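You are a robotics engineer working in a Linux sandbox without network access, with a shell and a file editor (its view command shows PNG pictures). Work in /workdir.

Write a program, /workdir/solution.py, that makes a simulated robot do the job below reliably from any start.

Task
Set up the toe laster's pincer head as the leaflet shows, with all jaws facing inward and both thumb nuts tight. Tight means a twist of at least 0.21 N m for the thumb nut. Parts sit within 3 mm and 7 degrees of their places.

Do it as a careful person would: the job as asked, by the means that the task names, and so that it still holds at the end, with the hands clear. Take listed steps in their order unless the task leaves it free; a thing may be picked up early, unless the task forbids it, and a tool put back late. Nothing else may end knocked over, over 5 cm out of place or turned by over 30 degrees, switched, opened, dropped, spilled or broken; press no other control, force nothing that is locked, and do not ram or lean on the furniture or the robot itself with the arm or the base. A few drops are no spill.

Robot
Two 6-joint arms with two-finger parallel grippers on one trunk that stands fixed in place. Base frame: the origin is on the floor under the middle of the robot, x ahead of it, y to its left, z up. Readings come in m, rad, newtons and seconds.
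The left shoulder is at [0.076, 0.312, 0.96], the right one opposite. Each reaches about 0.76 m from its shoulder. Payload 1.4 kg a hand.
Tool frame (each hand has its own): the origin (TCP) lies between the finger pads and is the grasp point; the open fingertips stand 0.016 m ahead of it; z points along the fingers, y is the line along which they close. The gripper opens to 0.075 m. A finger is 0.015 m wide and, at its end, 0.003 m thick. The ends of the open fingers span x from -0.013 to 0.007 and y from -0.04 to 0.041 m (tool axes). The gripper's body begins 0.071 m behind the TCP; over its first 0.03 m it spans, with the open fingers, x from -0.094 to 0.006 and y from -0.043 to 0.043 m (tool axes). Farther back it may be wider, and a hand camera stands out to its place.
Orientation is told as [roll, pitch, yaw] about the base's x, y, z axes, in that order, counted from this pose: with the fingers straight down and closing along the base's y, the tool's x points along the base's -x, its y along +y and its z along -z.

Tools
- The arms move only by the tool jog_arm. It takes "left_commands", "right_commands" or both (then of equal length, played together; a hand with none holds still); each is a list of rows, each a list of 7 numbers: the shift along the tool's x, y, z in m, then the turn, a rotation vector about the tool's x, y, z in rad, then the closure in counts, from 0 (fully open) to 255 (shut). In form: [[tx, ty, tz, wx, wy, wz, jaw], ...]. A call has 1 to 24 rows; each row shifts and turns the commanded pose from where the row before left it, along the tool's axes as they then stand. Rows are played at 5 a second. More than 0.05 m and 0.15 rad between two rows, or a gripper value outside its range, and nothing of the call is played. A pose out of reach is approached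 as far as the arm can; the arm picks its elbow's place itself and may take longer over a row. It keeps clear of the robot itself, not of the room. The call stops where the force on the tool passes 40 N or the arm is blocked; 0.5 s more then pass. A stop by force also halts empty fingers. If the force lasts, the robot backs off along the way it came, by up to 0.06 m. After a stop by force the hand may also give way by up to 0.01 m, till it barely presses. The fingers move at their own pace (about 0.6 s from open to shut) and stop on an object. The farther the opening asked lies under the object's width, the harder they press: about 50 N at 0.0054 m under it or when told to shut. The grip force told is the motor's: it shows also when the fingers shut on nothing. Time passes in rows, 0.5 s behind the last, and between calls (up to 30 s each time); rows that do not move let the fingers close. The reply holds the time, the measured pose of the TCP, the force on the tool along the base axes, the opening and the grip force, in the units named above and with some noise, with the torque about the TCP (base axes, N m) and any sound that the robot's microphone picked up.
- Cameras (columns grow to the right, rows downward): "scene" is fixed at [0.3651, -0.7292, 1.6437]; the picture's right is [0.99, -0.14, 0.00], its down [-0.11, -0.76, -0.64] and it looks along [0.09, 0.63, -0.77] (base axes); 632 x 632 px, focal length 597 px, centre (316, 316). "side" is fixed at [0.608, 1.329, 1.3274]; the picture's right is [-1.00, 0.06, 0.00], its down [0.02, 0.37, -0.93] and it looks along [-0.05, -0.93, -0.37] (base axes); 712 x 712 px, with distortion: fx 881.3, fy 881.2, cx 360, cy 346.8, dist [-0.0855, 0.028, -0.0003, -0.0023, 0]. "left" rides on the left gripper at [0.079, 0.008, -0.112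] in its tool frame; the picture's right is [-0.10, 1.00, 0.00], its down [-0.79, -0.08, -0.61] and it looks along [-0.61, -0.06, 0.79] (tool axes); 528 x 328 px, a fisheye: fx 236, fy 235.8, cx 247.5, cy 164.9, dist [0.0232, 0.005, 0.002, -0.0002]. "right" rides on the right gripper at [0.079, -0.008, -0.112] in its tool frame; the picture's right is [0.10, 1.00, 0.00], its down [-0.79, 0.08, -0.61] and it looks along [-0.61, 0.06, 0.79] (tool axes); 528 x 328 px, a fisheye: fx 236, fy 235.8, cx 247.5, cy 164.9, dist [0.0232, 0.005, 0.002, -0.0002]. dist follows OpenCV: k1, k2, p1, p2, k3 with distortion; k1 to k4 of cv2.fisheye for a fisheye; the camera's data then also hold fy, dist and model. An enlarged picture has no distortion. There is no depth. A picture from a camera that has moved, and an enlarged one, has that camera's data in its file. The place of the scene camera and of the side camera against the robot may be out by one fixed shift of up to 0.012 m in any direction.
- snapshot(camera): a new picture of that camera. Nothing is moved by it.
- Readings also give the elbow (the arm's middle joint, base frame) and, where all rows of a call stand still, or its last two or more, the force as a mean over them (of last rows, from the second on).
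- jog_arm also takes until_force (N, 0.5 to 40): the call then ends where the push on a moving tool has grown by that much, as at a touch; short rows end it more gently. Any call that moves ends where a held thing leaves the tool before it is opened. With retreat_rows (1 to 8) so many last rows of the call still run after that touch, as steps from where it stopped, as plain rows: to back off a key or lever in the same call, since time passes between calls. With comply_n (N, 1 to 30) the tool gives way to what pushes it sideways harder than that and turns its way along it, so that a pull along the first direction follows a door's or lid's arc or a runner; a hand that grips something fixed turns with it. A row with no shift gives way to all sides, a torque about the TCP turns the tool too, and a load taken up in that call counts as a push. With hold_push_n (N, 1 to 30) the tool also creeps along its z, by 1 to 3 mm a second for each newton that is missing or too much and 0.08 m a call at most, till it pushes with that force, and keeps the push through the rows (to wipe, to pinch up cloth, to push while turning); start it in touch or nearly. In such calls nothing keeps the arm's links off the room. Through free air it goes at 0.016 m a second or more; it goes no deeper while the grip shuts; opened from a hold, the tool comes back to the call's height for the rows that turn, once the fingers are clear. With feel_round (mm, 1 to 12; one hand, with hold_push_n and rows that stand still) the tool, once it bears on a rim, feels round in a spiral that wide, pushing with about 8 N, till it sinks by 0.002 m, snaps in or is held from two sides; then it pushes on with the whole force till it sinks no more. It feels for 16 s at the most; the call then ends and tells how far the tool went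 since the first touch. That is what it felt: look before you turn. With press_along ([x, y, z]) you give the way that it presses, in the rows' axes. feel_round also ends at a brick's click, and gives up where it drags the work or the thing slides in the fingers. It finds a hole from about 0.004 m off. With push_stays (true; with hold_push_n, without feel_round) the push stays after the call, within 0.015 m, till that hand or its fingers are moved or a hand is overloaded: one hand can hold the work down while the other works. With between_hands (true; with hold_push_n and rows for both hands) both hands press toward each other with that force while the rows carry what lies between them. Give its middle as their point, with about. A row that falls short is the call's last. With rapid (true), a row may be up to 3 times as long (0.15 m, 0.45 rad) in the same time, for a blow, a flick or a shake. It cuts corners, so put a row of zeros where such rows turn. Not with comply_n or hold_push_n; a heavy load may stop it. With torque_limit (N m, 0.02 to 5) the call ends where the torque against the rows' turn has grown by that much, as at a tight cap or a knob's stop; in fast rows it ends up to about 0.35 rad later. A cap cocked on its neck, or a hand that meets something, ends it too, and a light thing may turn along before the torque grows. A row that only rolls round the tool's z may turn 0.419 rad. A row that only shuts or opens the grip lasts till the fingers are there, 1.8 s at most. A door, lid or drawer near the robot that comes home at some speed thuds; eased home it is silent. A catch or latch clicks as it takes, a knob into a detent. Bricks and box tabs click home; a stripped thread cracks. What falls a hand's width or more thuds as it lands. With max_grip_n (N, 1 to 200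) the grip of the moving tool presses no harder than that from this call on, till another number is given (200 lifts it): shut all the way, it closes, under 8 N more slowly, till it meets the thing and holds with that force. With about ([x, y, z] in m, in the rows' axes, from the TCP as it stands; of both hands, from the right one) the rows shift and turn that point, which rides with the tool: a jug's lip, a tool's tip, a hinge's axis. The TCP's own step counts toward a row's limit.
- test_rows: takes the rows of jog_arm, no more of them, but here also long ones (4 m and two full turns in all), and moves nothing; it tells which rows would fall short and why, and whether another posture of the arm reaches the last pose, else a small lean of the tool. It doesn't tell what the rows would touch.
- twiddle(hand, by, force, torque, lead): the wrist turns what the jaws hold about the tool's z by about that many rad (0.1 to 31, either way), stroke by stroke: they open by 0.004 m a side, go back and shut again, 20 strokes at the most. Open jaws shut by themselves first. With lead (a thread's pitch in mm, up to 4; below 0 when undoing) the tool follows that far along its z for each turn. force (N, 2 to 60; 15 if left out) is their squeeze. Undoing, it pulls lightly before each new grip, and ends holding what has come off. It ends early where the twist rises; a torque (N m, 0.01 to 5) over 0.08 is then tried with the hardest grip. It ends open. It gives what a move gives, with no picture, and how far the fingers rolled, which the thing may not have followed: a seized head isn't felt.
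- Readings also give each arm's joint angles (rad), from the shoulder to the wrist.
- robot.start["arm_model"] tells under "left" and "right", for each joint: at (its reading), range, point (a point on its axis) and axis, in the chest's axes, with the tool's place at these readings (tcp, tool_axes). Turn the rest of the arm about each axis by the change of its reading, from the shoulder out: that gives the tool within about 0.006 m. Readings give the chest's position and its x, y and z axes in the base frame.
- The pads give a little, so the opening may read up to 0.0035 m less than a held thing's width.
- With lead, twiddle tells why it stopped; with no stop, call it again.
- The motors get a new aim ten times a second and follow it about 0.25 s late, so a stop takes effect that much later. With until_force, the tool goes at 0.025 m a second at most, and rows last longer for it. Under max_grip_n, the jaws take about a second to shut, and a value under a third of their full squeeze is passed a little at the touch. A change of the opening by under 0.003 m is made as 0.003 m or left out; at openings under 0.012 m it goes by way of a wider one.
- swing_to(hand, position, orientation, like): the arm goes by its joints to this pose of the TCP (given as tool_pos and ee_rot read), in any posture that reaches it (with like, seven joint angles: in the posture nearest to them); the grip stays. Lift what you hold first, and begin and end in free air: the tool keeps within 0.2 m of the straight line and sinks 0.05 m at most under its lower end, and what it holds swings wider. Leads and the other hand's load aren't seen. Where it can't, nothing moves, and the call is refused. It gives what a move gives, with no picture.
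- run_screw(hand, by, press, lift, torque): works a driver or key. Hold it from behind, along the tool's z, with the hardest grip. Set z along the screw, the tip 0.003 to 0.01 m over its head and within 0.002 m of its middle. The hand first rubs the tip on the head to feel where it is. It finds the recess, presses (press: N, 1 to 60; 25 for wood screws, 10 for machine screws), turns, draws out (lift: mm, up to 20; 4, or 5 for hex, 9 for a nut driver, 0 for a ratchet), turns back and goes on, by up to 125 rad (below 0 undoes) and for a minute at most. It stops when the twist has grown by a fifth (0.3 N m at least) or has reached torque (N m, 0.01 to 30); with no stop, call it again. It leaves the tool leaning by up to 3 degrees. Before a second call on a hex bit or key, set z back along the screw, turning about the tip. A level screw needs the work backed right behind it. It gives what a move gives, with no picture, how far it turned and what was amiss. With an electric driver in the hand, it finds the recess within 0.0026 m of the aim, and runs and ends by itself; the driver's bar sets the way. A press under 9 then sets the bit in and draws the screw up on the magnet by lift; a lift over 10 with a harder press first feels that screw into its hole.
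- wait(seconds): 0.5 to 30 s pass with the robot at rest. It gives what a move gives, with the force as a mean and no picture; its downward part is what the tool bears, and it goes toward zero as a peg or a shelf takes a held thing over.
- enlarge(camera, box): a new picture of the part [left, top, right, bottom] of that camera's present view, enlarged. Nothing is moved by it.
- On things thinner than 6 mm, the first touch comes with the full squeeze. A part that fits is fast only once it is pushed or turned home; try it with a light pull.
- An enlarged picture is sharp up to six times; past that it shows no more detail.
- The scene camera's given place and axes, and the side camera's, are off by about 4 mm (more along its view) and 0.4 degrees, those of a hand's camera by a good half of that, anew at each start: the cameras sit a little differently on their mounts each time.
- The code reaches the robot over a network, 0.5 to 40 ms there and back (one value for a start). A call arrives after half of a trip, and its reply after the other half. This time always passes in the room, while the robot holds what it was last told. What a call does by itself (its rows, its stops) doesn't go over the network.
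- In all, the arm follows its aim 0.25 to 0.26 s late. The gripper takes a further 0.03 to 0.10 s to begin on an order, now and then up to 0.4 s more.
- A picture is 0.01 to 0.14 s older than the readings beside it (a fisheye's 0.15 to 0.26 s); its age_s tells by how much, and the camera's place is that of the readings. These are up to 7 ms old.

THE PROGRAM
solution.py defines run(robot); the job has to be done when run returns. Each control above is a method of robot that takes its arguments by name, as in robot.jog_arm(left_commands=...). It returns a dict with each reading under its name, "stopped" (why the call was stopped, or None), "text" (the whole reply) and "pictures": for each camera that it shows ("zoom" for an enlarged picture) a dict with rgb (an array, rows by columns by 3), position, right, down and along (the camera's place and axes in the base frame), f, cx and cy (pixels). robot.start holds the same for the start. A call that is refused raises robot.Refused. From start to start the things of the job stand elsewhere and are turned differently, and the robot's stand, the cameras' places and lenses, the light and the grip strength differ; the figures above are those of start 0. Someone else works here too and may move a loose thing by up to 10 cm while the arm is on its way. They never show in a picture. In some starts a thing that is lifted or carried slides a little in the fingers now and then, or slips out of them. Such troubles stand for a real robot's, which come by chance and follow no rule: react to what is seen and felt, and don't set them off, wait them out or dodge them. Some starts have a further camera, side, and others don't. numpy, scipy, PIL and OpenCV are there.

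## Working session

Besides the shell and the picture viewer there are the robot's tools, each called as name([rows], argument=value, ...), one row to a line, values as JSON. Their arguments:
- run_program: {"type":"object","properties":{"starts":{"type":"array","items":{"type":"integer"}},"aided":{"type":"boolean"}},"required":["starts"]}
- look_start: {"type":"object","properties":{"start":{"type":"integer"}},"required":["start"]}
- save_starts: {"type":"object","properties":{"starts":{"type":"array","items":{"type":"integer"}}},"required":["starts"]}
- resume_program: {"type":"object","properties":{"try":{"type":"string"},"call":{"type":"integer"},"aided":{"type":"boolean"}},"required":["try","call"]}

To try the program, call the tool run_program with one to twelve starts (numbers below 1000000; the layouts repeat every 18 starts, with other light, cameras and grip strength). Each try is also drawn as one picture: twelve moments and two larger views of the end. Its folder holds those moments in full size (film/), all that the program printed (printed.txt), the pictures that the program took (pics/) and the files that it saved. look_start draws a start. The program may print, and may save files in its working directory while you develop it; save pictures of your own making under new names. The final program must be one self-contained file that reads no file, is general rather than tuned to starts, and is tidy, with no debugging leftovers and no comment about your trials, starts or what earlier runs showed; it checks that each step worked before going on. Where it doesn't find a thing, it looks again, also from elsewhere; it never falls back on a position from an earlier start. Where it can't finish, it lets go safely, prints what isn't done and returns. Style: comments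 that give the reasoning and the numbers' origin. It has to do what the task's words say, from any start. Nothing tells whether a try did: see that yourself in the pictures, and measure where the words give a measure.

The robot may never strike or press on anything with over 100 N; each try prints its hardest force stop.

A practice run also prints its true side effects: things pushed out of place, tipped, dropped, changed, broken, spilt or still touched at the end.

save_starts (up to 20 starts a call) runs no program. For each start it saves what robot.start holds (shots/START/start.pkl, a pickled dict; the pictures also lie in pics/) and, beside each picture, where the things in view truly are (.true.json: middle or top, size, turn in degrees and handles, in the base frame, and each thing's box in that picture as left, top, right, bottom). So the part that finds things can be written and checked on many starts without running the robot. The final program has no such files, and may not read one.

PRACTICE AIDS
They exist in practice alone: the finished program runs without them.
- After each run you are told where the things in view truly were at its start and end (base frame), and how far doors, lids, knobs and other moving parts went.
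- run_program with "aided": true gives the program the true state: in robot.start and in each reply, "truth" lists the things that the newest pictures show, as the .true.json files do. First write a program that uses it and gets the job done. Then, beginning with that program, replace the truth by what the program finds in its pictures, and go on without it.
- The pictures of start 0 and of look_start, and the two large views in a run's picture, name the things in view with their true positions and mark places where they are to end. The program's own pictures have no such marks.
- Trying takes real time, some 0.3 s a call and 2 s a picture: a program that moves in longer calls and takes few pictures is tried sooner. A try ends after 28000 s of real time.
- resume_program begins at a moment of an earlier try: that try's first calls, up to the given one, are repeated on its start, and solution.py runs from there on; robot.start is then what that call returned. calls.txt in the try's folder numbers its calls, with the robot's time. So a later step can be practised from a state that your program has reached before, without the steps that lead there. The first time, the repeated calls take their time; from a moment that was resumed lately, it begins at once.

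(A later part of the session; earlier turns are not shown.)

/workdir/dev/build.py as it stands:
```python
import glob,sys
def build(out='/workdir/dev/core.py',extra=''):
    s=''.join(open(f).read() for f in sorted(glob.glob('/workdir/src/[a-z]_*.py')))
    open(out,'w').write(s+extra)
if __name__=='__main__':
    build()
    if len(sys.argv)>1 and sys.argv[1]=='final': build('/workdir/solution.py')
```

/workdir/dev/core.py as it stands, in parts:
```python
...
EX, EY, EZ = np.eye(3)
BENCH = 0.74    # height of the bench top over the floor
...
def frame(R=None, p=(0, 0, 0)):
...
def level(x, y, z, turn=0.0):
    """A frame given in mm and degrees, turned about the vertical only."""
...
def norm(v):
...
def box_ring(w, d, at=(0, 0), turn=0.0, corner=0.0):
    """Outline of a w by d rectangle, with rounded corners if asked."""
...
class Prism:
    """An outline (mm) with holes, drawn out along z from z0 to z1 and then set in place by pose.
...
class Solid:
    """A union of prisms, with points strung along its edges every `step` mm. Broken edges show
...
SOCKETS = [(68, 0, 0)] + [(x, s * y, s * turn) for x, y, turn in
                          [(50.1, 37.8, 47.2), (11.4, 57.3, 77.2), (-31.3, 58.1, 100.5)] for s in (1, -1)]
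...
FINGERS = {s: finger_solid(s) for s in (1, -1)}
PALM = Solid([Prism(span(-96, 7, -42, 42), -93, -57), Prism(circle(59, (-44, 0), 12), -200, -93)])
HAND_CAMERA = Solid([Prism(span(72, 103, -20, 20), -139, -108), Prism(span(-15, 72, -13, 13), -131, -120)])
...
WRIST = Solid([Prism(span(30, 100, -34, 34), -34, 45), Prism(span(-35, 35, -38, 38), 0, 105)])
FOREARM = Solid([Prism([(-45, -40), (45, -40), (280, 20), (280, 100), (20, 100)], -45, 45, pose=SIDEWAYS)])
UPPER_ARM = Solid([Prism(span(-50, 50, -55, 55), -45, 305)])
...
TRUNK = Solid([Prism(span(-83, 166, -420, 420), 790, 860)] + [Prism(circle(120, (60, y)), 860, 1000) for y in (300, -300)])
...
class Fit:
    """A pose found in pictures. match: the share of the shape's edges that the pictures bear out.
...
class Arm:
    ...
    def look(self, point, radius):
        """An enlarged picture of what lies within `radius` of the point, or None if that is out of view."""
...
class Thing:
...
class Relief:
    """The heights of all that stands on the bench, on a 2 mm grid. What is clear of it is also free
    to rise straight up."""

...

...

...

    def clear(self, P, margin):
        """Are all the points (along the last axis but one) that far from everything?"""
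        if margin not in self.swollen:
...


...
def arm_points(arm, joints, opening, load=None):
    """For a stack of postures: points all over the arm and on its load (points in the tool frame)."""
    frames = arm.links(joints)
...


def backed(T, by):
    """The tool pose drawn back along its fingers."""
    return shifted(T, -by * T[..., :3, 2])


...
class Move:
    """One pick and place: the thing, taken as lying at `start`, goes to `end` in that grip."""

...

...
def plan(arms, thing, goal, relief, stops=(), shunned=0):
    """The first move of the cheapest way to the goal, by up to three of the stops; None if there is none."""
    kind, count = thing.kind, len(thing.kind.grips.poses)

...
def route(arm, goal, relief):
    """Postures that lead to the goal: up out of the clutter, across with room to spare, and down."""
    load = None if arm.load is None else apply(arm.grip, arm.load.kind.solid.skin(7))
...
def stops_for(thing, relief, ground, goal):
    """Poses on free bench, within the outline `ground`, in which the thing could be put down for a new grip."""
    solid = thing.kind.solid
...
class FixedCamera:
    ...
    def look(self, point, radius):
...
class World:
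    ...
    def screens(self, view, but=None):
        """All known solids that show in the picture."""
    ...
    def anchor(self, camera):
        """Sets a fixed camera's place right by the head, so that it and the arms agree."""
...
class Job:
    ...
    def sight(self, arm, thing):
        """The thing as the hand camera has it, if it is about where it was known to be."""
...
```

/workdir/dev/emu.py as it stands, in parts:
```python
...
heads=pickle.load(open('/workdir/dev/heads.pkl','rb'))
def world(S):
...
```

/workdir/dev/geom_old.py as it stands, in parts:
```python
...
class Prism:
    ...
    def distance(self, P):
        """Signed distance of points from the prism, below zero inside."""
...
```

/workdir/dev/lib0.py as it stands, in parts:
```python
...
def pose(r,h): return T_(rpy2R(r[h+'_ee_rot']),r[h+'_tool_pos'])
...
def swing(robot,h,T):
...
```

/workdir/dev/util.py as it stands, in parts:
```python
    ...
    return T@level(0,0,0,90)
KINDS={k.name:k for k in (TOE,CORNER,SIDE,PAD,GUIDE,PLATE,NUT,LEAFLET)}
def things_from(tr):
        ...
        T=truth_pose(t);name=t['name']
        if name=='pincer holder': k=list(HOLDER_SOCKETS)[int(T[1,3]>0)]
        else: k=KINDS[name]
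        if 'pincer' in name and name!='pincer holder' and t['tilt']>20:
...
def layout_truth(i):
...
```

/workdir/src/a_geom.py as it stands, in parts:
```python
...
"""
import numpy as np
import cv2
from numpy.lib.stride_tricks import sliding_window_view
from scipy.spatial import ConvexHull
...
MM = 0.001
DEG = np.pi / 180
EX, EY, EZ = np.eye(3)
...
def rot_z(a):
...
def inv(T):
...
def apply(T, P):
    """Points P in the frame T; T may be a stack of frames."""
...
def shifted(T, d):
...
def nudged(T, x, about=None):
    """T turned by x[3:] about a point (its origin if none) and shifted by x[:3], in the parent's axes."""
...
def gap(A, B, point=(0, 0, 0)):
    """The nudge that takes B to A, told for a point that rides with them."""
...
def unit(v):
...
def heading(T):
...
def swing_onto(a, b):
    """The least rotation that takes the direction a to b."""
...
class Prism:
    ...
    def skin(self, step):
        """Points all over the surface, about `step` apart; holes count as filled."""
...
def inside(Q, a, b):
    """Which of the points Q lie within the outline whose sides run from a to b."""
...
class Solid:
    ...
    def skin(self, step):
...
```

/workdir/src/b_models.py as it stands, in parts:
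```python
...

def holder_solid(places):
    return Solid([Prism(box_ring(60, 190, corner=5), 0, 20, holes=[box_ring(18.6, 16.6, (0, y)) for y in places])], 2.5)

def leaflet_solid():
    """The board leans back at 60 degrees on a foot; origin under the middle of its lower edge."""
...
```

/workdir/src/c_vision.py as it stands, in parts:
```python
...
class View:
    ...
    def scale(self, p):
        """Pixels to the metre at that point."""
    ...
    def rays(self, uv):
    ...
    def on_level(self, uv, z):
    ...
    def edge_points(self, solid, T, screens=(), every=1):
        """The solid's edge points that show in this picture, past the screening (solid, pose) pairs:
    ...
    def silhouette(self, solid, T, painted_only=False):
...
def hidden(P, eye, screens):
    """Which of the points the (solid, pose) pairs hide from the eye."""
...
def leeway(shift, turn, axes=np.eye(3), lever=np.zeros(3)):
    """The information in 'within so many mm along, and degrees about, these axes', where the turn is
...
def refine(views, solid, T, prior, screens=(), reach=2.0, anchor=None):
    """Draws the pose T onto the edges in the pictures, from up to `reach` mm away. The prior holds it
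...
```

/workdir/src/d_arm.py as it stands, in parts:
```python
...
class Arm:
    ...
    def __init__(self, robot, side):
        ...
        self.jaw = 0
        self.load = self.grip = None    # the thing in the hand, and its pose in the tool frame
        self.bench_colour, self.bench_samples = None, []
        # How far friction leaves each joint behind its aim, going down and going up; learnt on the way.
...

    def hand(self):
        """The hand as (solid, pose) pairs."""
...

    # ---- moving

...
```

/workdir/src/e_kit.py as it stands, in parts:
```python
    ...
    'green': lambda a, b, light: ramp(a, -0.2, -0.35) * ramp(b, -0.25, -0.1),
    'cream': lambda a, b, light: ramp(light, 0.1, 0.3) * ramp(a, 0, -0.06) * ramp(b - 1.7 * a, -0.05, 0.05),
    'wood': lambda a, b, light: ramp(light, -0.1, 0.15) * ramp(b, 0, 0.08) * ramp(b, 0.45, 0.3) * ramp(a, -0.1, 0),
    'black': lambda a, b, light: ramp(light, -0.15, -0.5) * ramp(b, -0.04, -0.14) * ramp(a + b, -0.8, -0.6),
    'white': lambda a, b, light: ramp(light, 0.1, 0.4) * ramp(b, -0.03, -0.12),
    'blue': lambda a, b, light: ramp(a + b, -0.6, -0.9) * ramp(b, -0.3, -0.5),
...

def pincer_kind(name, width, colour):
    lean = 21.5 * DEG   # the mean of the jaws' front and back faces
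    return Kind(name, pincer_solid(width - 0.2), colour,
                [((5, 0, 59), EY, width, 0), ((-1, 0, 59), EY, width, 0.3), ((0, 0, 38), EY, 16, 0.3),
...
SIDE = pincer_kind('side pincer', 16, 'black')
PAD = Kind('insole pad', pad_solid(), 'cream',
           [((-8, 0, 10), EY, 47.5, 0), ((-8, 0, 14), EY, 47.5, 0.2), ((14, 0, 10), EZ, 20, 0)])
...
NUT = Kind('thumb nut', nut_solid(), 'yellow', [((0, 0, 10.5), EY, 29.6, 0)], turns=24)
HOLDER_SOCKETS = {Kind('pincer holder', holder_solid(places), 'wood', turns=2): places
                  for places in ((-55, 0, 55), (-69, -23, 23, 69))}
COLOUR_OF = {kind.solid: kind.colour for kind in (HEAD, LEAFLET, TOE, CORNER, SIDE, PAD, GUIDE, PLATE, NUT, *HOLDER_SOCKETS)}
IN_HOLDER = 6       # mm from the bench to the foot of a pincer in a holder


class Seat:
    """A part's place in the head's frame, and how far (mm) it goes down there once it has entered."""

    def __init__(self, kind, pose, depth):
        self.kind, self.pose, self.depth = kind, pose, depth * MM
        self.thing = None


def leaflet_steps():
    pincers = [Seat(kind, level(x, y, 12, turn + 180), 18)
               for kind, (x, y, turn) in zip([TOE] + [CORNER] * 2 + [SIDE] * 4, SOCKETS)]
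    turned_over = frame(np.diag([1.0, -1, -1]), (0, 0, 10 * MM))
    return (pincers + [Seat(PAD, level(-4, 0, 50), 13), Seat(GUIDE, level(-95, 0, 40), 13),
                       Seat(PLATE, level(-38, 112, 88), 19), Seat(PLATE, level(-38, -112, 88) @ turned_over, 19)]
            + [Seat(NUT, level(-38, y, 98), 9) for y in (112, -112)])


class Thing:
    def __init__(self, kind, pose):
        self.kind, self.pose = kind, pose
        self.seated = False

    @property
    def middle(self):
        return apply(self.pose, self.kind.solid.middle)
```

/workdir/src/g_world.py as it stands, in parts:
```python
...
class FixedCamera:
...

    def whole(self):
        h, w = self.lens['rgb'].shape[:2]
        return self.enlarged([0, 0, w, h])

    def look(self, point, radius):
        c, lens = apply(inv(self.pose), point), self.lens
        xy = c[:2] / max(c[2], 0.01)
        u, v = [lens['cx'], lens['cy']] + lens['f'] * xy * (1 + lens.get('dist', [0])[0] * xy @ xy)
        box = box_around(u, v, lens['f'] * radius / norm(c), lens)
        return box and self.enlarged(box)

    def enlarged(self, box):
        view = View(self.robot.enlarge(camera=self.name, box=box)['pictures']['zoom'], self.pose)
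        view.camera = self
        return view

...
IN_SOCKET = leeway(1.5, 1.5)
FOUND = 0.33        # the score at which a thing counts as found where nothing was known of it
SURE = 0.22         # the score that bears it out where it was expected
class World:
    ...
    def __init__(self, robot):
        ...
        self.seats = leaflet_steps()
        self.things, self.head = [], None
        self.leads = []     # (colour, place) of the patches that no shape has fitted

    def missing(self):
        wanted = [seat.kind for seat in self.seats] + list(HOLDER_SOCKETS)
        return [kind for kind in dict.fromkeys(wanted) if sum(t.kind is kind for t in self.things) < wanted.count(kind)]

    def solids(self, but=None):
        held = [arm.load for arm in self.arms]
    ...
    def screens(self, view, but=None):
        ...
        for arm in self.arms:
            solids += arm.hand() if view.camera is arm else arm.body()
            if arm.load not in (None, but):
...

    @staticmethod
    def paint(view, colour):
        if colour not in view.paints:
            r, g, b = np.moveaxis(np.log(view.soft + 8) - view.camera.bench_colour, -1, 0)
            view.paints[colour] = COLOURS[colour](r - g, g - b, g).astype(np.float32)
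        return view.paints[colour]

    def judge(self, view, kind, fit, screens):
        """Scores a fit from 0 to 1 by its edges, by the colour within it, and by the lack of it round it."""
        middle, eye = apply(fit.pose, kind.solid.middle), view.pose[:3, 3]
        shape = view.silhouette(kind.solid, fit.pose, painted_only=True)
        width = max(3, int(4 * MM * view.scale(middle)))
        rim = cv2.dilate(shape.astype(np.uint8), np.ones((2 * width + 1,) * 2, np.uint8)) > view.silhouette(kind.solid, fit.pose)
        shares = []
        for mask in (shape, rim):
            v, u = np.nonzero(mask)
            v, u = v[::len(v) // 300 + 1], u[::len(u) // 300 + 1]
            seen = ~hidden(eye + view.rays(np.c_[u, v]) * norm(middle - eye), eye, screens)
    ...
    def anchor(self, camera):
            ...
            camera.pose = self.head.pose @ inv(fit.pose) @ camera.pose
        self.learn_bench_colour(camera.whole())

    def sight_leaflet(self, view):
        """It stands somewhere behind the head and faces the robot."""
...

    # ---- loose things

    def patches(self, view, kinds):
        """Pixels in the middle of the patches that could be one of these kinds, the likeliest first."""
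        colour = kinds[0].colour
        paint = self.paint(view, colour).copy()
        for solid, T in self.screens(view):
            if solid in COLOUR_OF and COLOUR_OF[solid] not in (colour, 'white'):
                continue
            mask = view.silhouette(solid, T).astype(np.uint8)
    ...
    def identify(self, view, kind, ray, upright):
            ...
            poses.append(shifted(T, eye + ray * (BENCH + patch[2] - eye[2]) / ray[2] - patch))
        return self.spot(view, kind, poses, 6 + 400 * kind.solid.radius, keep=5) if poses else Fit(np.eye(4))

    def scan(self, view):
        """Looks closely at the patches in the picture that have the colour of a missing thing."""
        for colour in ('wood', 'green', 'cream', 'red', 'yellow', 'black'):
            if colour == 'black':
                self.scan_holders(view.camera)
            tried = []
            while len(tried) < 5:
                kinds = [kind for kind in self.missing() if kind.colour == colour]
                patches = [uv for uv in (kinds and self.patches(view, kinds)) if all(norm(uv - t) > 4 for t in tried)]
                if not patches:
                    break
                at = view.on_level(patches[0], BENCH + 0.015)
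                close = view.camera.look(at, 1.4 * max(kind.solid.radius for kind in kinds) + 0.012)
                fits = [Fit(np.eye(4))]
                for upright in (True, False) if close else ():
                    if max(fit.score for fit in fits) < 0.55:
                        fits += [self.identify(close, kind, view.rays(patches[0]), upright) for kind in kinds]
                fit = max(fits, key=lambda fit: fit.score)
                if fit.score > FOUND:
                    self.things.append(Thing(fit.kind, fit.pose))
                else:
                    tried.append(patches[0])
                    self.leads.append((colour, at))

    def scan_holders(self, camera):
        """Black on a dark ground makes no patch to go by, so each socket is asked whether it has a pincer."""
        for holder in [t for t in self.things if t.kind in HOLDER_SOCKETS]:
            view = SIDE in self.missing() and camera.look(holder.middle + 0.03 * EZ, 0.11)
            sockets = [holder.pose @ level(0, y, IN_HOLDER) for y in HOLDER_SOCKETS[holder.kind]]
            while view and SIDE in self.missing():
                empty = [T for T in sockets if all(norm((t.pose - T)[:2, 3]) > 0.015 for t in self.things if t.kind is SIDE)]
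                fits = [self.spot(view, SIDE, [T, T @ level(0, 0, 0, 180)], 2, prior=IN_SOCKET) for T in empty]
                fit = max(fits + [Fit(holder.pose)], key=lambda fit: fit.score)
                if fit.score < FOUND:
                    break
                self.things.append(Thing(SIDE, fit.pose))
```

View /tmp/m.jpg

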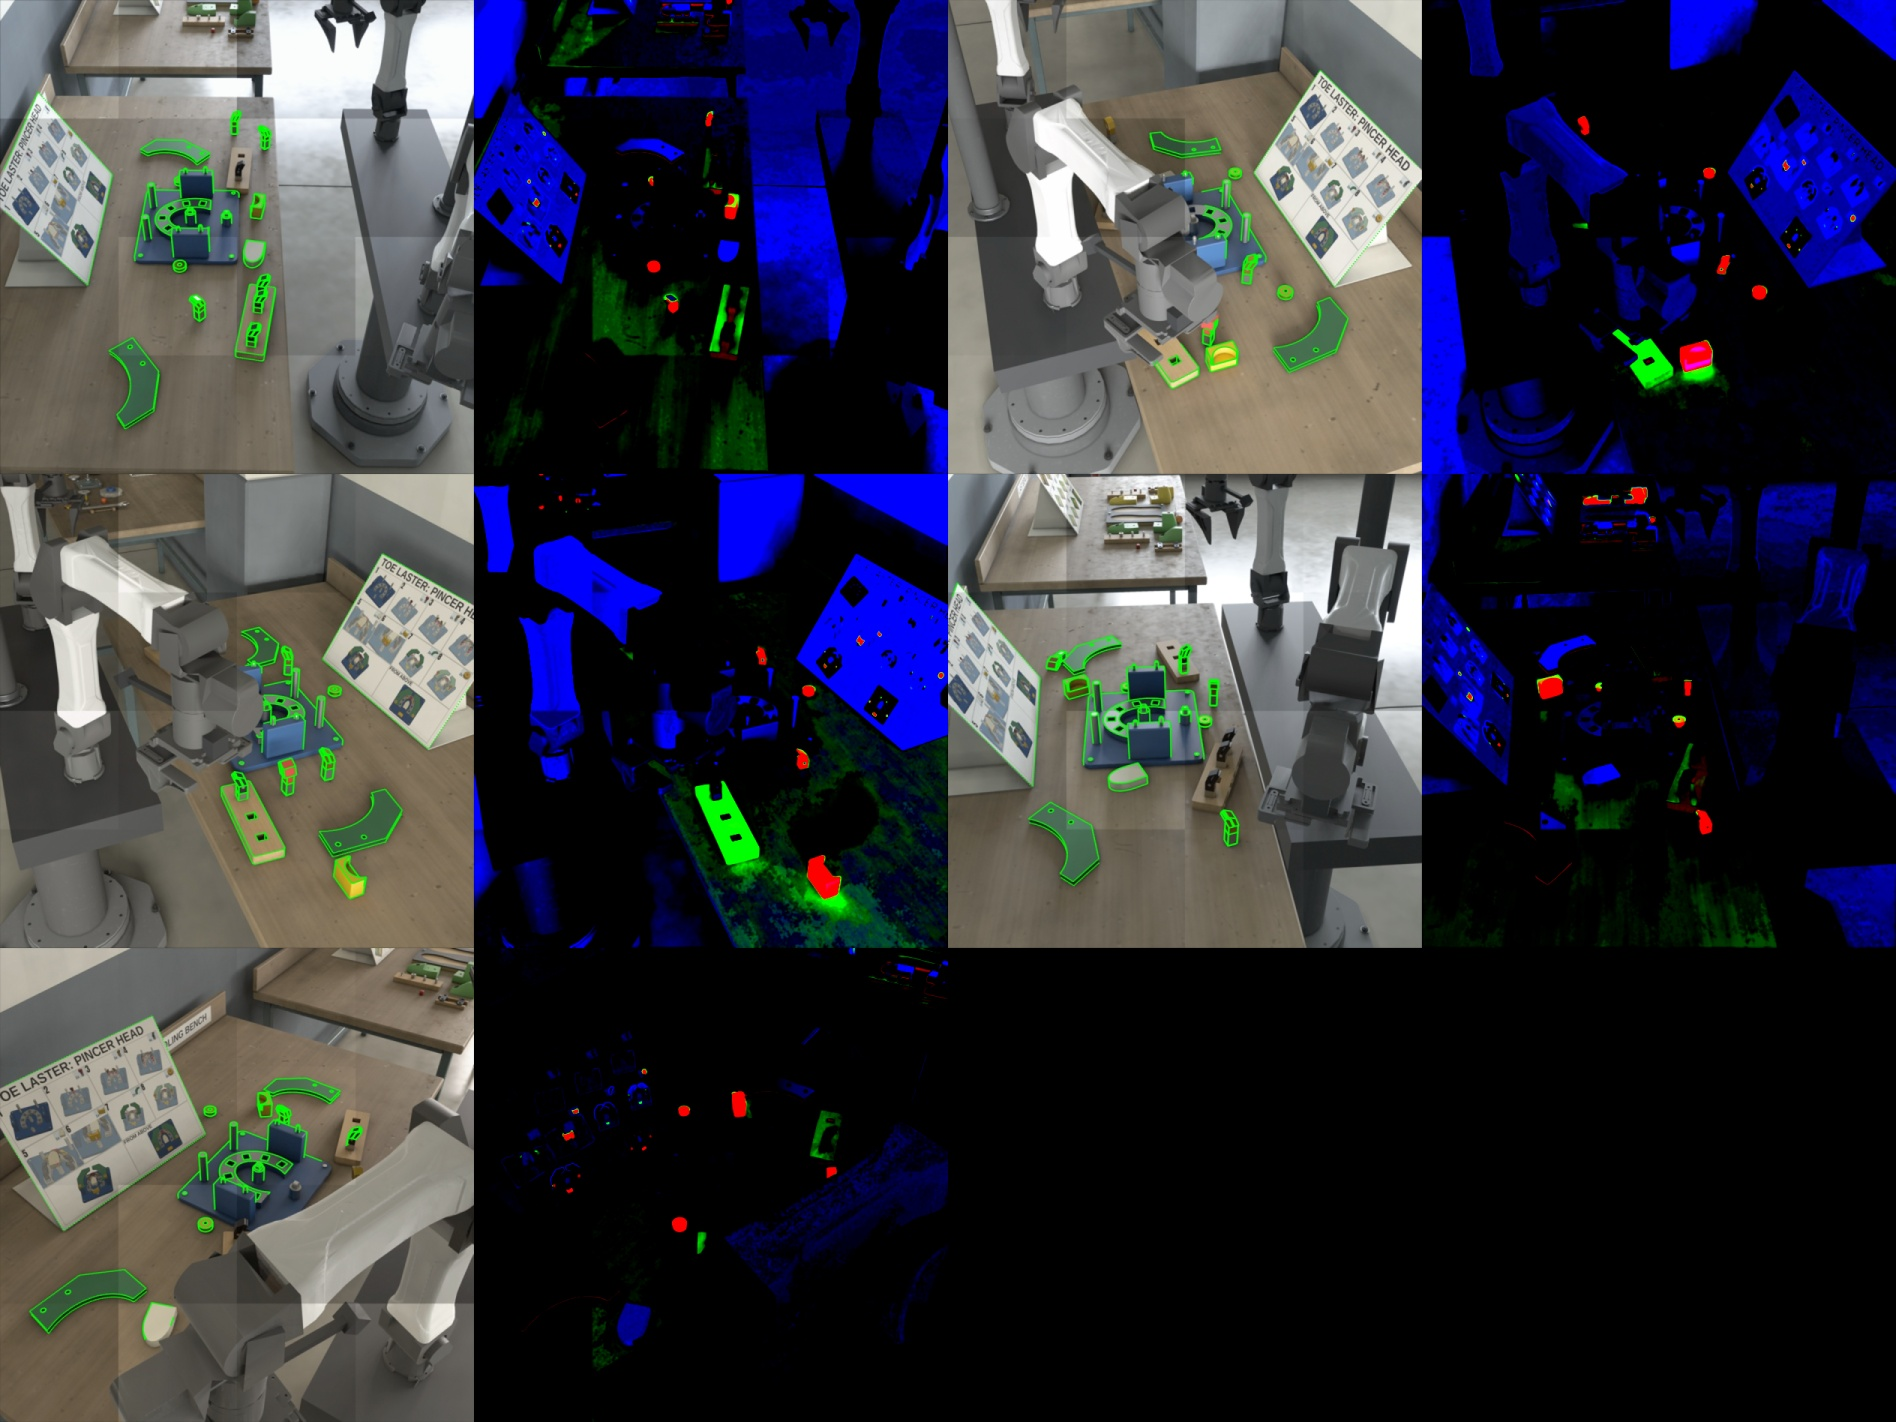

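```bash
cd /workdir/dev; export OMP_NUM_THREADS=1 OPENBLAS_NUM_THREADS=1; cat > t.py <<'E'
from emu import *
rows={}
for S in (36,38,39,40,42,43,45,46,47,49,52,53):
    r,w=world(S);cam=w.cameras[0];w.head=Thing(HEAD,frame(None,(*heads[S%18][:2,3],BENCH)));w.things=[w.head];w.anchor(cam)
    w.things+=things_from(layout_truth(S))
    for t in w.things[1:]:
        if t.kind.colour not in('wood','cream','black'): continue
        v=cam.look(t.middle,t.kind.solid.radius+.04)
        if v is None: continue
        fit=refine([v],t.kind.solid,t.pose,ON_BENCH,w.screens(v,t),8)
        m=v.silhouette(t.kind.solid,fit.pose,True);o=np.zeros_like(m)
        for s,T in w.screens(v,t): o|=v.silhouette(s,T)
        L=np.log(v.soft+8);bg=~o&~v.silhouette(t.kind.solid,fit.pose)
        d=L-cam.bench_colour;like=bg&(abs(d[...,0]-d[...,1])<.08)&(abs(d[...,1]-d[...,2])<.08)
        if t.kind.colour=='wood': m&=~o
        if m.sum()<100 or like.sum()<100 or fit.match<.35: continue
        c=np.median(L[m],0)-np.median(L[like],0);g=np.median(d[like],0)
        rows.setdefault(t.kind.colour,[]).append('%d:(%.2f %.2f %.2f|%.2f)'%(S,c[0]-c[1],c[1]-c[2],c[1],g[1]))
for k,v in rows.items(): print(k,' '.join(v[:26]))
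E
python3 t.py
```

```text
cream 36:(-0.08 -0.02 0.59|-0.04) 38:(-0.11 -0.09 0.69|-0.15) 40:(-0.11 -0.09 0.62|-0.15) 43:(-0.12 -0.12 0.63|-0.07) 45:(-0.11 -0.07 0.65|-0.12) 46:(-0.11 -0.08 0.73|-0.06) 47:(-0.13 -0.11 0.60|-0.00) 49:(-0.10 -0.08 0.57|-0.05) 52:(-0.10 -0.11 0.77|-0.02) 53:(-0.10 -0.07 0.60|0.10)
wood 36:(0.05 0.07 0.35|0.03) 36:(0.05 0.07 0.10|-0.04) 38:(0.04 0.12 0.32|0.21) 38:(0.06 0.11 0.26|-0.02) 39:(0.03 0.11 0.32|0.16) 40:(0.06 0.10 0.23|0.10) 40:(0.05 0.11 0.21|-0.13) 42:(0.07 0.12 0.31|0.10) 43:(0.04 0.14 0.19|0.21) 43:(0.06 0.12 0.22|-0.11) 45:(0.05 0.13 0.26|0.15) 45:(0.06 0.12 0.20|-0.05) 46:(0.06 0.08 0.34|0.05) 46:(0.06 0.12 0.21|-0.05) 47:(0.04 0.13 0.38|0.08) 47:(0.06 0.12 0.18|-0.14) 49:(-0.07 -0.13 1.02|-0.54) 49:(0.04 0.13 0.05|-0.15) 52:(0.06 0.07 0.29|0.02) 53:(0.06 0.10 0.22|0.17) 53:(0.06 0.10 0.31|-0.07)
black 36:(0.03 -0.01 -1.81|0.05) 36:(-0.05 -0.04 -1.03|-0.11) 36:(0.10 0.07 -1.59|-0.11) 36:(0.03 0.04 -1.51|-0.07) 38:(-0.14 -0.22 -0.93|0.18) 38:(-0.12 -0.19 -0.68|-0.02) 38:(-0.05 -0.03 -0.90|-0.03) 38:(-0.06 -0.18 -0.86|-0.01) 40:(0.08 0.05 -1.38|-0.03) 40:(-0.14 -0.19 -0.67|-0.16) 40:(-0.08 -0.18 -0.69|-0.17) 40:(-0.10 -0.17 -0.70|-0.21) 42:(-0.09 -0.20 -0.65|-0.05) 43:(-0.15 -0.23 -1.04|0.16) 43:(-0.14 -0.21 -0.70|-0.08) 43:(-0.05 -0.11 -0.96|-0.10) 43:(-0.05 -0.15 -0.87|-0.10) 45:(-0.08 -0.23 -0.72|-0.01) 45:(-0.12 -0.24 -0.70|-0.05) 45:(-0.07 -0.14 -1.04|-0.07) 45:(-0.04 -0.18 -1.06|-0.08) 46:(-0.00 -0.00 -1.09|-0.07) 46:(-0.11 -0.16 -0.81|-0.05) 46:(-0.10 -0.14 -0.78|-0.06) 46:(-0.13 -0.16 -0.73|-0.11) 47:(-0.12 -0.22 -0.88|0.03)
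```

```bash
cd /workdir; export OMP_NUM_THREADS=1 OPENBLAS_NUM_THREADS=1
python3 - <<'E'
def sub(p,old,new):
    s=open(p).read();assert old in s,(p,old);open(p,'w').write(s.replace(old,new))
p='src/b_models.py';s=open(p).read()
old=s[s.index('def holder_solid'):s.index('def leaflet_solid')]
sub(p,old,'''def holder_solid():
    """Its sockets lie along the middle line, y; holders differ in how many they have."""
    return Solid([Prism(box_ring(60, 190, corner=5), 0, 20)], 2.5)


''')
p='src/e_kit.py';s=open(p).read()
sub(p,s[s.index('HOLDER_SOCKETS = '):s.index('IN_HOLDER = 6')],'''HOLDER = Kind('pincer holder', holder_solid(), 'wood', turns=2)
COLOUR_OF = {kind.solid: kind.colour for kind in (HEAD, LEAFLET, TOE, CORNER, SIDE, PAD, GUIDE, PLATE, NUT, HOLDER)}
''')
s=open(p).read()
sub(p,s[s.index("    'cream':"):s.index("    'white':")],'''    'cream': lambda a, b, light: ramp(light, 0.15, 0.35) * ramp(a, 0, -0.06) * ramp(a, -0.3, -0.2) * ramp(b - 1.7 * a, -0.05, 0.05),
    'wood': lambda a, b, light: ramp(a + b, 0.04, 0.11) * ramp(a + b, 0.4, 0.28) * ramp(light, -0.15, 0),
    'black': lambda a, b, light: ramp(light, -0.3, -0.6) * ramp(a, -0.4, -0.25) * ramp(b, 0.25, 0.1) * ramp(a + b, -0.8, -0.6),
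''')
p='src/g_world.py';s=open(p).read()
sub(p,s[s.index("    @staticmethod\n    def paint"):s.index("    def judge")],'''    @staticmethod
    def paint(view, colour):
        """How much each pixel has the colour. Exposure, shade and glare differ from place to place, so
        pixels are told against the bench within some 50 mm of them."""
        if not view.paints:
            tone = np.log(view.soft + 8) - view.camera.bench_colour.astype(np.float32)
            r, g, b = np.moveaxis(tone[4::8, 4::8], -1, 0)
            bench = np.exp(-0.5 * (((r - g) / 0.06) ** 2 + ((g - b) / 0.06) ** 2 + (g / 0.4) ** 2))
            spread = min(0.05 * view.scale(view.on_level(view.size / 2, BENCH)) / 8, 25)
            near = cv2.GaussianBlur(np.dstack([r * bench, g * bench, b * bench, bench]), (0, 0), spread)
            r, g, b = np.moveaxis(tone - cv2.resize(near[..., :3] / (near[..., 3:] + 0.01), tuple(view.size)), -1, 0)
            view.paints['tones'] = r - g, g - b, g
        if colour not in view.paints:
            view.paints[colour] = COLOURS[colour](*view.paints['tones']).astype(np.float32)
        return view.paints[colour]

''')
sub(p,"list(HOLDER_SOCKETS)","[HOLDER] * 2")
sub(p,"FOUND = 0.33 ","FOUND = 0.45 ")
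s=open(p).read()
sub(p,s[s.index("    def scan_holders"):],'''    def scan_holders(self, camera):
        """The side pincers stand in a row, one behind the other, so their patches tell little; their
        shape is tried all along the holders' middle lines."""
        for holder in [t for t in self.things if t.kind is HOLDER]:
            view = SIDE in self.missing() and camera.look(holder.middle + 0.03 * EZ, 0.11)
            while view and SIDE in self.missing():
                poses = [holder.pose @ level(0, y, IN_HOLDER, turn) for y in range(-75, 76, 5) for turn in (0, 180)]
                poses = [T for T in poses if all(norm((t.pose - T)[:2, 3]) > 0.025 for t in self.things if t.kind is SIDE)]
                fit = self.spot(view, SIDE, poses, 2, prior=IN_SOCKET, keep=6)
                if fit.score < 0.9 * FOUND:
                    break
                self.things.append(Thing(SIDE, fit.pose))
''')
sub(p,"        paint = self.paint(view, colour).copy()\n","""        paint = self.paint(view, colour).copy()
        if colour == 'wood':
            paint = np.maximum(paint, 0.6 * self.paint(view, 'black'))     # a holder is half hidden by its pincers
""")
sub(p,"if solid in COLOUR_OF and COLOUR_OF[solid] not in (colour, 'white'):","if solid in COLOUR_OF and COLOUR_OF[solid] not in (colour, 'white') and colour not in ('wood', 'black'):")
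sub(p,"6 + 400 * kind.solid.radius","4 + 600 * kind.solid.radius")
sub(p,"1.4 * max(kind.solid.radius for kind in kinds) + 0.012","1.5 * max(kind.solid.radius for kind in kinds) + 0.01")
sub('dev/util.py',"        if name=='pincer holder': k=list(HOLDER_SOCKETS)[int(T[1,3]>0)]\n        else: k=KINDS[name]","        k=KINDS[name]")
sub('dev/util.py',"NUT,LEAFLET)}","NUT,LEAFLET,HOLDER,HEAD)}")
sub('dev/survey_test.py',"(0,1)","(0,)")
E
cd dev; python3 build.py; (python3 survey_test.py 36 38 39 40 42 43 > /tmp/a.txt 2>&1 & python3 survey_test.py 45 46 47 49 52 53 > /tmp/b.txt 2>&1; wait); cat /tmp/a.txt /tmp/b.txt | cut -d' ' -f1,11-
```

```text
36 n 21 9s scores pn55 wp75 wp83 is79 te62 tu63 cr57 ls71 cr63 tu49 sd68 sd68 sd67 sd49 ['side!10mm/1°(s0.50)', 'no pincer holder']
38 n 17 7s scores pn79 pn86 wp76 wp79 is76 te63 ls81 cr55 tu60 tu51 cr66 sd73 sd72 sd67 sd73 []
39 n 24 12s scores pn82 wp78 wp79 te71 tu72 cr64 tu68 ls78 ['no corner pincer', 'no insole pad', 'no pincer holder', 'no side pincer', 'no side pincer', 'no side pincer', 'no side pincer']
40 n 17 7s scores pn86 pn88 wp83 wp79 is86 te60 ls67 tu63 cr65 tu65 cr59 sd70 sd70 sd67 sd74 []
42 5 n 26 12s scores pn85 wp78 wp79 te63 ls76 tu69 cr64 cr71 sd72 ['no insole pad', 'no pincer holder', 'no side pincer', 'no side pincer', 'no side pincer', 'no thumb nut']
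43 3 n 17 6s scores pn85 pn77 wp75 wp78 is84 te64 ls70 tu55 cr57 tu56 sd75 sd70 sd69 sd66 ['no corner pincer']
45 -4 n 17 8s scores pn86 pn70 wp84 wp84 is75 te64 tu62 ls77 tu65 cr63 sd77 sd71 sd68 sd66 ['no corner pincer']
46 n 17 6s scores pn85 pn88 wp85 wp79 is88 te69 ls73 cr72 cr60 tu58 tu60 sd76 sd75 sd72 sd72 []
47 n 17 7s scores pn89 pn76 wp84 wp79 is82 te55 ls82 cr61 tu66 tu61 cr62 sd77 sd73 sd71 sd72 []
49 n 21 10s scores pn45 wp84 wp78 is84 te60 cr78 cr55 ls64 tu63 tu53 sd73 sd57 sd55 sd57 ['toe !6mm/170°(s0.61)', 'side!12mm/1°(s0.58)', 'no pincer holder']
52 n 16 8s scores pn86 wp84 wp85 is82 te67 ls73 tu60 tu74 sd69 ['no corner pincer', 'no corner pincer', 'no pincer holder', 'no side pincer', 'no side pincer', 'no side pincer']
53 7 n 17 7s scores pn70 pn79 wp86 wp78 is78 te56 cr58 cr65 tu60 tu68 ls59 sd74 sd74 sd72 sd71 []
```

```bash
cd /workdir; export OMP_NUM_THREADS=1 OPENBLAS_NUM_THREADS=1
cat > src/f_plan.py <<'E'


# ================================================================ planning

class Relief:
    """The heights of all that stands on the bench, on a 2 mm grid. What is clear of it is also free
    to rise straight up."""

    CELL, ORIGIN, SHAPE = 2 * MM, np.array([-0.2, -1.0]), (700, 1000)
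    # Margins beside and above things, in mm: four for work among the parts, and one for travel.
    BARE, TIGHT, FAIR, AMPLE, TRAVEL = (0, 1.4), (2, 1.4), (4, 1.4), (8, 1.4), (16, 14)

    def __init__(self, solids, floor=BENCH):
        self.heights = np.full(self.SHAPE, floor, np.float32)
        for solid, T in [(TRUNK, np.eye(4))] + solids:
            P = apply(T, solid.skin(1.5 if solid.radius < 0.22 else 2.5))
            np.maximum.at(self.heights.ravel(), self.cells(P), P[:, 2].astype(np.float32))
        self.swollen = {}

    def cells(self, P):
        i = ((P[..., 0] - self.ORIGIN[0]) / self.CELL).astype(np.int32).clip(0, self.SHAPE[0] - 1)
        j = ((P[..., 1] - self.ORIGIN[1]) / self.CELL).astype(np.int32).clip(0, self.SHAPE[1] - 1)
        return i * self.SHAPE[1] + j

    def over(self, P):
        """How high the points are over what lies below them."""
        return P[..., 2] - self.heights.ravel()[self.cells(P)]

    def clear(self, P, margin):
        """Are all the points (along the last axis but one) that far from everything?"""
        if margin not in self.swollen:
            disc = cv2.getStructuringElement(cv2.MORPH_ELLIPSE, (margin[0] + 1,) * 2)
            self.swollen[margin] = cv2.dilate(self.heights, disc).ravel() + margin[1] * MM
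        return (P[..., 2] > self.swollen[margin][self.cells(P)]).all(-1)

    def hides(self, point, eyes):
        """For a stack of eyes: is the line of sight to the point cut off?"""
        line = np.linspace(0.08, 0.7, 20)[:, None] * (eyes - point)[:, None] + point
        return (self.over(line) < 0).any(-1)


def swollen_skin(solid, step, by):
    return np.vstack([P + by * MM * np.sign(P - P.mean(0)) for P in (p.skin(step * MM) for p in solid.prisms)])


# The arm as points: dense at the fingertips, sparse and with some mm to spare farther up.
FINGER_POINTS = np.vstack([p.skin(step * MM) for p, step in zip(FINGERS[1].prisms, (4, 5, 8, 11, 14, 20))])
HAND_POINTS = np.vstack([swollen_skin(PALM, 16, 3), swollen_skin(HAND_CAMERA, 10, 3)])
WRIST_POINTS, FOREARM_POINTS = swollen_skin(WRIST, 25, 6), swollen_skin(FOREARM, 45, 6)


def arm_points(arm, joints, opening, load=None):
    """For a stack of postures: points all over the arm and on its load (points in the tool frame)."""
    frames = arm.links(joints)
    T = frames[5] @ FLANGE
    aside = np.reshape(opening, (-1, 1, 1)) / 2 * T[:, None, :3, 1]
    parts = [apply(T, FINGER_POINTS) + aside, apply(T, FINGER_POINTS * [1, -1, 1]) - aside, apply(T, HAND_POINTS),
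             apply(frames[4], WRIST_POINTS), apply(frames[2], FOREARM_POINTS)]
    return np.concatenate(parts + ([] if load is None else [apply(T, load)]), 1)


def backed(T, by):
    """The tool pose drawn back along its fingers."""
    return shifted(T, -by * T[..., :3, 2])


APPROACH = 0.045        # the fingers come in along their length from this far off
LIFT = 0.03             # a part rises by this much before it goes sideways: sockets are 18 mm deep
TO_PICK, TO_LET_GO = 0.011, 0.006    # how much wider than the part the fingers stand
STOP_COST = 3.0         # a stop on the bench is worth as much as a grip that is poor in every way


def grip_costs(arm, kind, grips, pose, relief, spare, among=None):
    """What each grip (columns) costs on a thing at that pose or at those alike (rows), with the fingers
    `spare` wider than it; inf where it can't be done."""
    tools = (pose @ kind.alike)[:, None] @ grips.poses
    costs = np.full(tools.shape[:2], np.inf)
    possible = tools[..., 2, 2] < -0.25
    k = np.nonzero(possible if among is None else possible & among)
    ways = [tools[k], backed(tools[k], APPROACH / 3), backed(tools[k], APPROACH), shifted(tools[k], LIFT * EZ)]
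    joints = arm.joints_for(np.array(ways))
    slack = arm.slack(joints).min(0, initial=9)
    tilt = np.arccos(-ways[0][:, 2, 2].clip(-1, 1))
    cost = grips.dislikes[k[1]] + 0.6 * (tilt / (45 * DEG)) ** 2 + 1.2 * ramp(slack, 0.35, 0.05) ** 2
    cost += 1.5 * relief.hides(apply(pose, kind.solid.middle), apply(ways[2], arm.mount[None, :3, 3])[:, 0])
    for failed in arm.failures:
        cost += 1.5 * (norm(ways[0][:, :3, 3] - failed[:3, 3]) < 0.04) * ramp((ways[0] * failed)[:, :3, :3].sum((1, 2)), 2.6, 3)
    opening = np.minimum(grips.widths[k[1]] + spare, OPEN)
    for some in np.array_split(np.flatnonzero(slack > 0.06), len(slack) // 300 + 1):
        P = np.concatenate([arm_points(arm, q[some], opening[some]) for q in joints[:3]], 1)
        for margin, extra in ((Relief.BARE, 3), (Relief.TIGHT, 1.2), (Relief.FAIR, 0.4), (Relief.AMPLE, 0)):
            ok = relief.clear(P, margin)
            some, P = some[ok], P[ok]
            costs[k[0][some], k[1][some]] = cost[some] + extra
    return costs


class Move:
    """One pick and place: the thing, taken as lying at `start`, goes to `end` in that grip."""

    def __init__(self, cost, arm, thing, grip, width, start, end, last):
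        self.cost, self.arm, self.thing, self.grip, self.width = cost, arm, thing, grip, width
        self.start, self.end, self.last = start, end, last


def plan(arms, thing, goal, relief, stops=(), by_a_stop=False):
    """The first move of the cheapest way to the goal, by up to three of the stops; None if there is none.
    A thing that is in a hand starts out in the grip that it has."""
    kind, grips = thing.kind, thing.kind.grips
    holding = [arm for arm in arms if arm.load is thing]
    if holding:
        grips = grips.and_also(inv(holding[0].grip), holding[0].held_width)
    count = len(grips.poses)

    def both_arms(pose, spare, among=None):
        among = [None] * len(arms) if among is None else among.reshape(len(arms), count)
        costs = np.hstack([grip_costs(arm, kind, grips, pose, relief, spare, some) for arm, some in zip(arms, among)])
        return costs.min(0), (pose @ kind.alike)[costs.argmin(0)]

    if holding:
        first, starts = np.full(len(arms) * count, np.inf), [thing.pose] * len(arms) * count
        first[(arms.index(holding[0]) + 1) * count - 1] = 0
    else:
        first, starts = both_arms(thing.pose, TO_PICK)
    last, ends = both_arms(goal, TO_LET_GO)
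    last = 1.5 * last       # the seat is where precision counts
    options = [(first + last + (np.inf if by_a_stop else 0), ends, True)]
    if len(stops) and np.isfinite(first).any() and np.isfinite(last).any():
        for among in (np.isfinite(first) | np.isfinite(last), None):
            at, poses = map(np.array, zip(*[both_arms(stop, TO_PICK, among) for stop in stops]))
            onward = (at + last).min(1)
            for _ in range(2):
                onward = np.minimum(onward, STOP_COST + (at + (at + onward[:, None]).min(0)).min(1))
            options += [(first + at[n] + STOP_COST + onward[n], poses[n], False) for n in range(len(stops))]
            if min(option[0].min() for option in options) < np.inf:
                break
    costs, poses, is_last = min(options, key=lambda option: option[0].min())
    g = costs.argmin()
    if costs[g] < np.inf:
        return Move(costs[g], arms[g // count], thing, grips.poses[g % count], grips.widths[g % count], starts[g], poses[g], is_last)
    return None


def plan_stroke(arms, nut, relief):
    """The arm, and the tool's poses in the nut's frame, for the longest easy clockwise stroke."""
    best = (-np.inf, None, None)
    steps = len(NUT.alike)
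    for arm in arms:
        costs = grip_costs(arm, NUT, NUT.grips, nut, relief, TO_PICK)
        for length in range(4, steps // 2 + 2):
            runs = (np.arange(steps)[:, None] - np.arange(length)) % steps
            worth = 1.5 * np.log(length - 1) - costs[runs].max(1)
            k, g = np.unravel_index(worth.argmax(), worth.shape)
            if worth[k, g] > best[0]:
                best = (worth[k, g], arm, NUT.alike[runs[k]] @ NUT.grips.poses[g])
    return best[1:]


def stops_for(thing, relief, ground, goal):
    """Poses on free bench, within the outline `ground`, in which the thing could be put down for a new grip."""
    solid = thing.kind.solid
    grid = np.mgrid[0.2:0.7:0.02, -0.45:0.45:0.02].reshape(2, -1).T
    grid = grid[inside(grid, ground, np.roll(ground, -1, 0))]
    radius = norm((solid.corners - solid.middle)[:, :2]).max()
    taken = relief.heights > BENCH + 2 * MM
    room = cv2.distanceTransform((~taken).astype(np.uint8), cv2.DIST_L2, 3).ravel()[relief.cells(grid)] * relief.CELL
    lying = thing.pose[2, 2] * goal[2, 2] < 0.9
    need = solid.radius if lying else radius
    # Best are spots that both arms reach with ease, and then those on the way to the goal.
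    reach = np.array([norm(grid - shoulder(side)[:2]) for side in MIRROR])
    cramped = 0.15 * ramp(room, need + 0.06, need + 0.015) + 9 * (room < need + 0.015)
    spots = []
    for far in [reach.max(0)] * 3 + [abs(r - 0.36) + 0.3 * norm(grid - goal[:2, 3]) for r in reach]:
        cost = far + cramped + sum(9 * (norm(grid - spot) < 0.06) for spot in spots)
        if cost.min() < 9:
            spots.append(grid[cost.argmin()])
    rests = thing.kind.rests if lying else [max(thing.kind.rests, key=lambda T: T[2, :3] @ goal[2, :3])]
    poses = thing.kind.turned(rests, 45 if lying else 20)
    return [shifted(T, np.r_[spot - apply(T, solid.middle)[:2], BENCH]) for spot in spots for T in poses]


def free(arm, joints, relief, margin, opening=None):
    """For a stack of postures: are the arm and its load that far from everything?"""
    load = None if arm.load is None else apply(arm.grip, arm.load.kind.solid.skin(7))
    return relief.clear(arm_points(arm, joints, arm.width if opening is None else opening, load), margin)


def ways_out(arm, joints, relief, opening=None):
    """(length, postures) of the ways from that posture up out of the clutter."""
    T, ways = arm.tool_at(joints), []
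    inward = unit((shoulder(arm.side) - T[:3, 3]) * [1, 1, 0])
    steps = np.arange(0, 0.24, 0.012)
    # Straight up is safe by the relief's nature. At full stretch the arm has to draw in or tip up instead.
    paths = [arm.joints_for(np.array([shifted(T, h * d) for h in steps]))
             for d in (EZ, unit(EZ + 0.5 * inward), unit(EZ + 1.5 * inward), -T[:3, 2])]
    paths.append(joints - np.outer(steps / 0.5, np.eye(6)[1]))
    for n, path in enumerate(paths):
        path = path[:np.argmin(np.r_[True, arm.slack(path[1:]) > 0.02, False])]
        if n:
            path = path[:np.argmin(np.r_[True, free(arm, path, relief, Relief.FAIR)[1:], False])]
        clear = np.flatnonzero(free(arm, path, relief, Relief.TRAVEL, opening))
        ways += [(steps[k] + 0.03 * (n > 0), path[:k + 1]) for k in clear[::2]]
    return sorted(ways, key=lambda way: way[0])


# The posture the arms start in, but for the swing about the shoulder: high and drawn in.
TUCKED = np.array([0, 0.09, 1.645, 1.4, np.pi / 2, 0])


def tucked(swing):
    return np.r_[swing, TUCKED[1:]]


def route(arm, goal, relief):
    """Postures that lead to the goal: up out of the clutter, across with room to spare, and down."""
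    ups, downs = ways_out(arm, arm.joints, relief), ways_out(arm, goal, relief)
    pairs = sorted(((a[0] + b[0], a[1], b[1]) for a in ups for b in downs), key=lambda pair: pair[0])
    for drawn_in in (False, True):
        for _, up, down in pairs[:30] + pairs[30::len(pairs) // 60 + 1]:
            corners = [up[-1], down[-1]]
            if drawn_in:
                corners[1:1] = [np.r_[q[0], TUCKED[1:4], q[4:]] for q in corners]
            across = np.vstack([np.linspace(a, b, int(abs(b - a).max() / 0.03) + 2) for a, b in zip(corners, corners[1:])])
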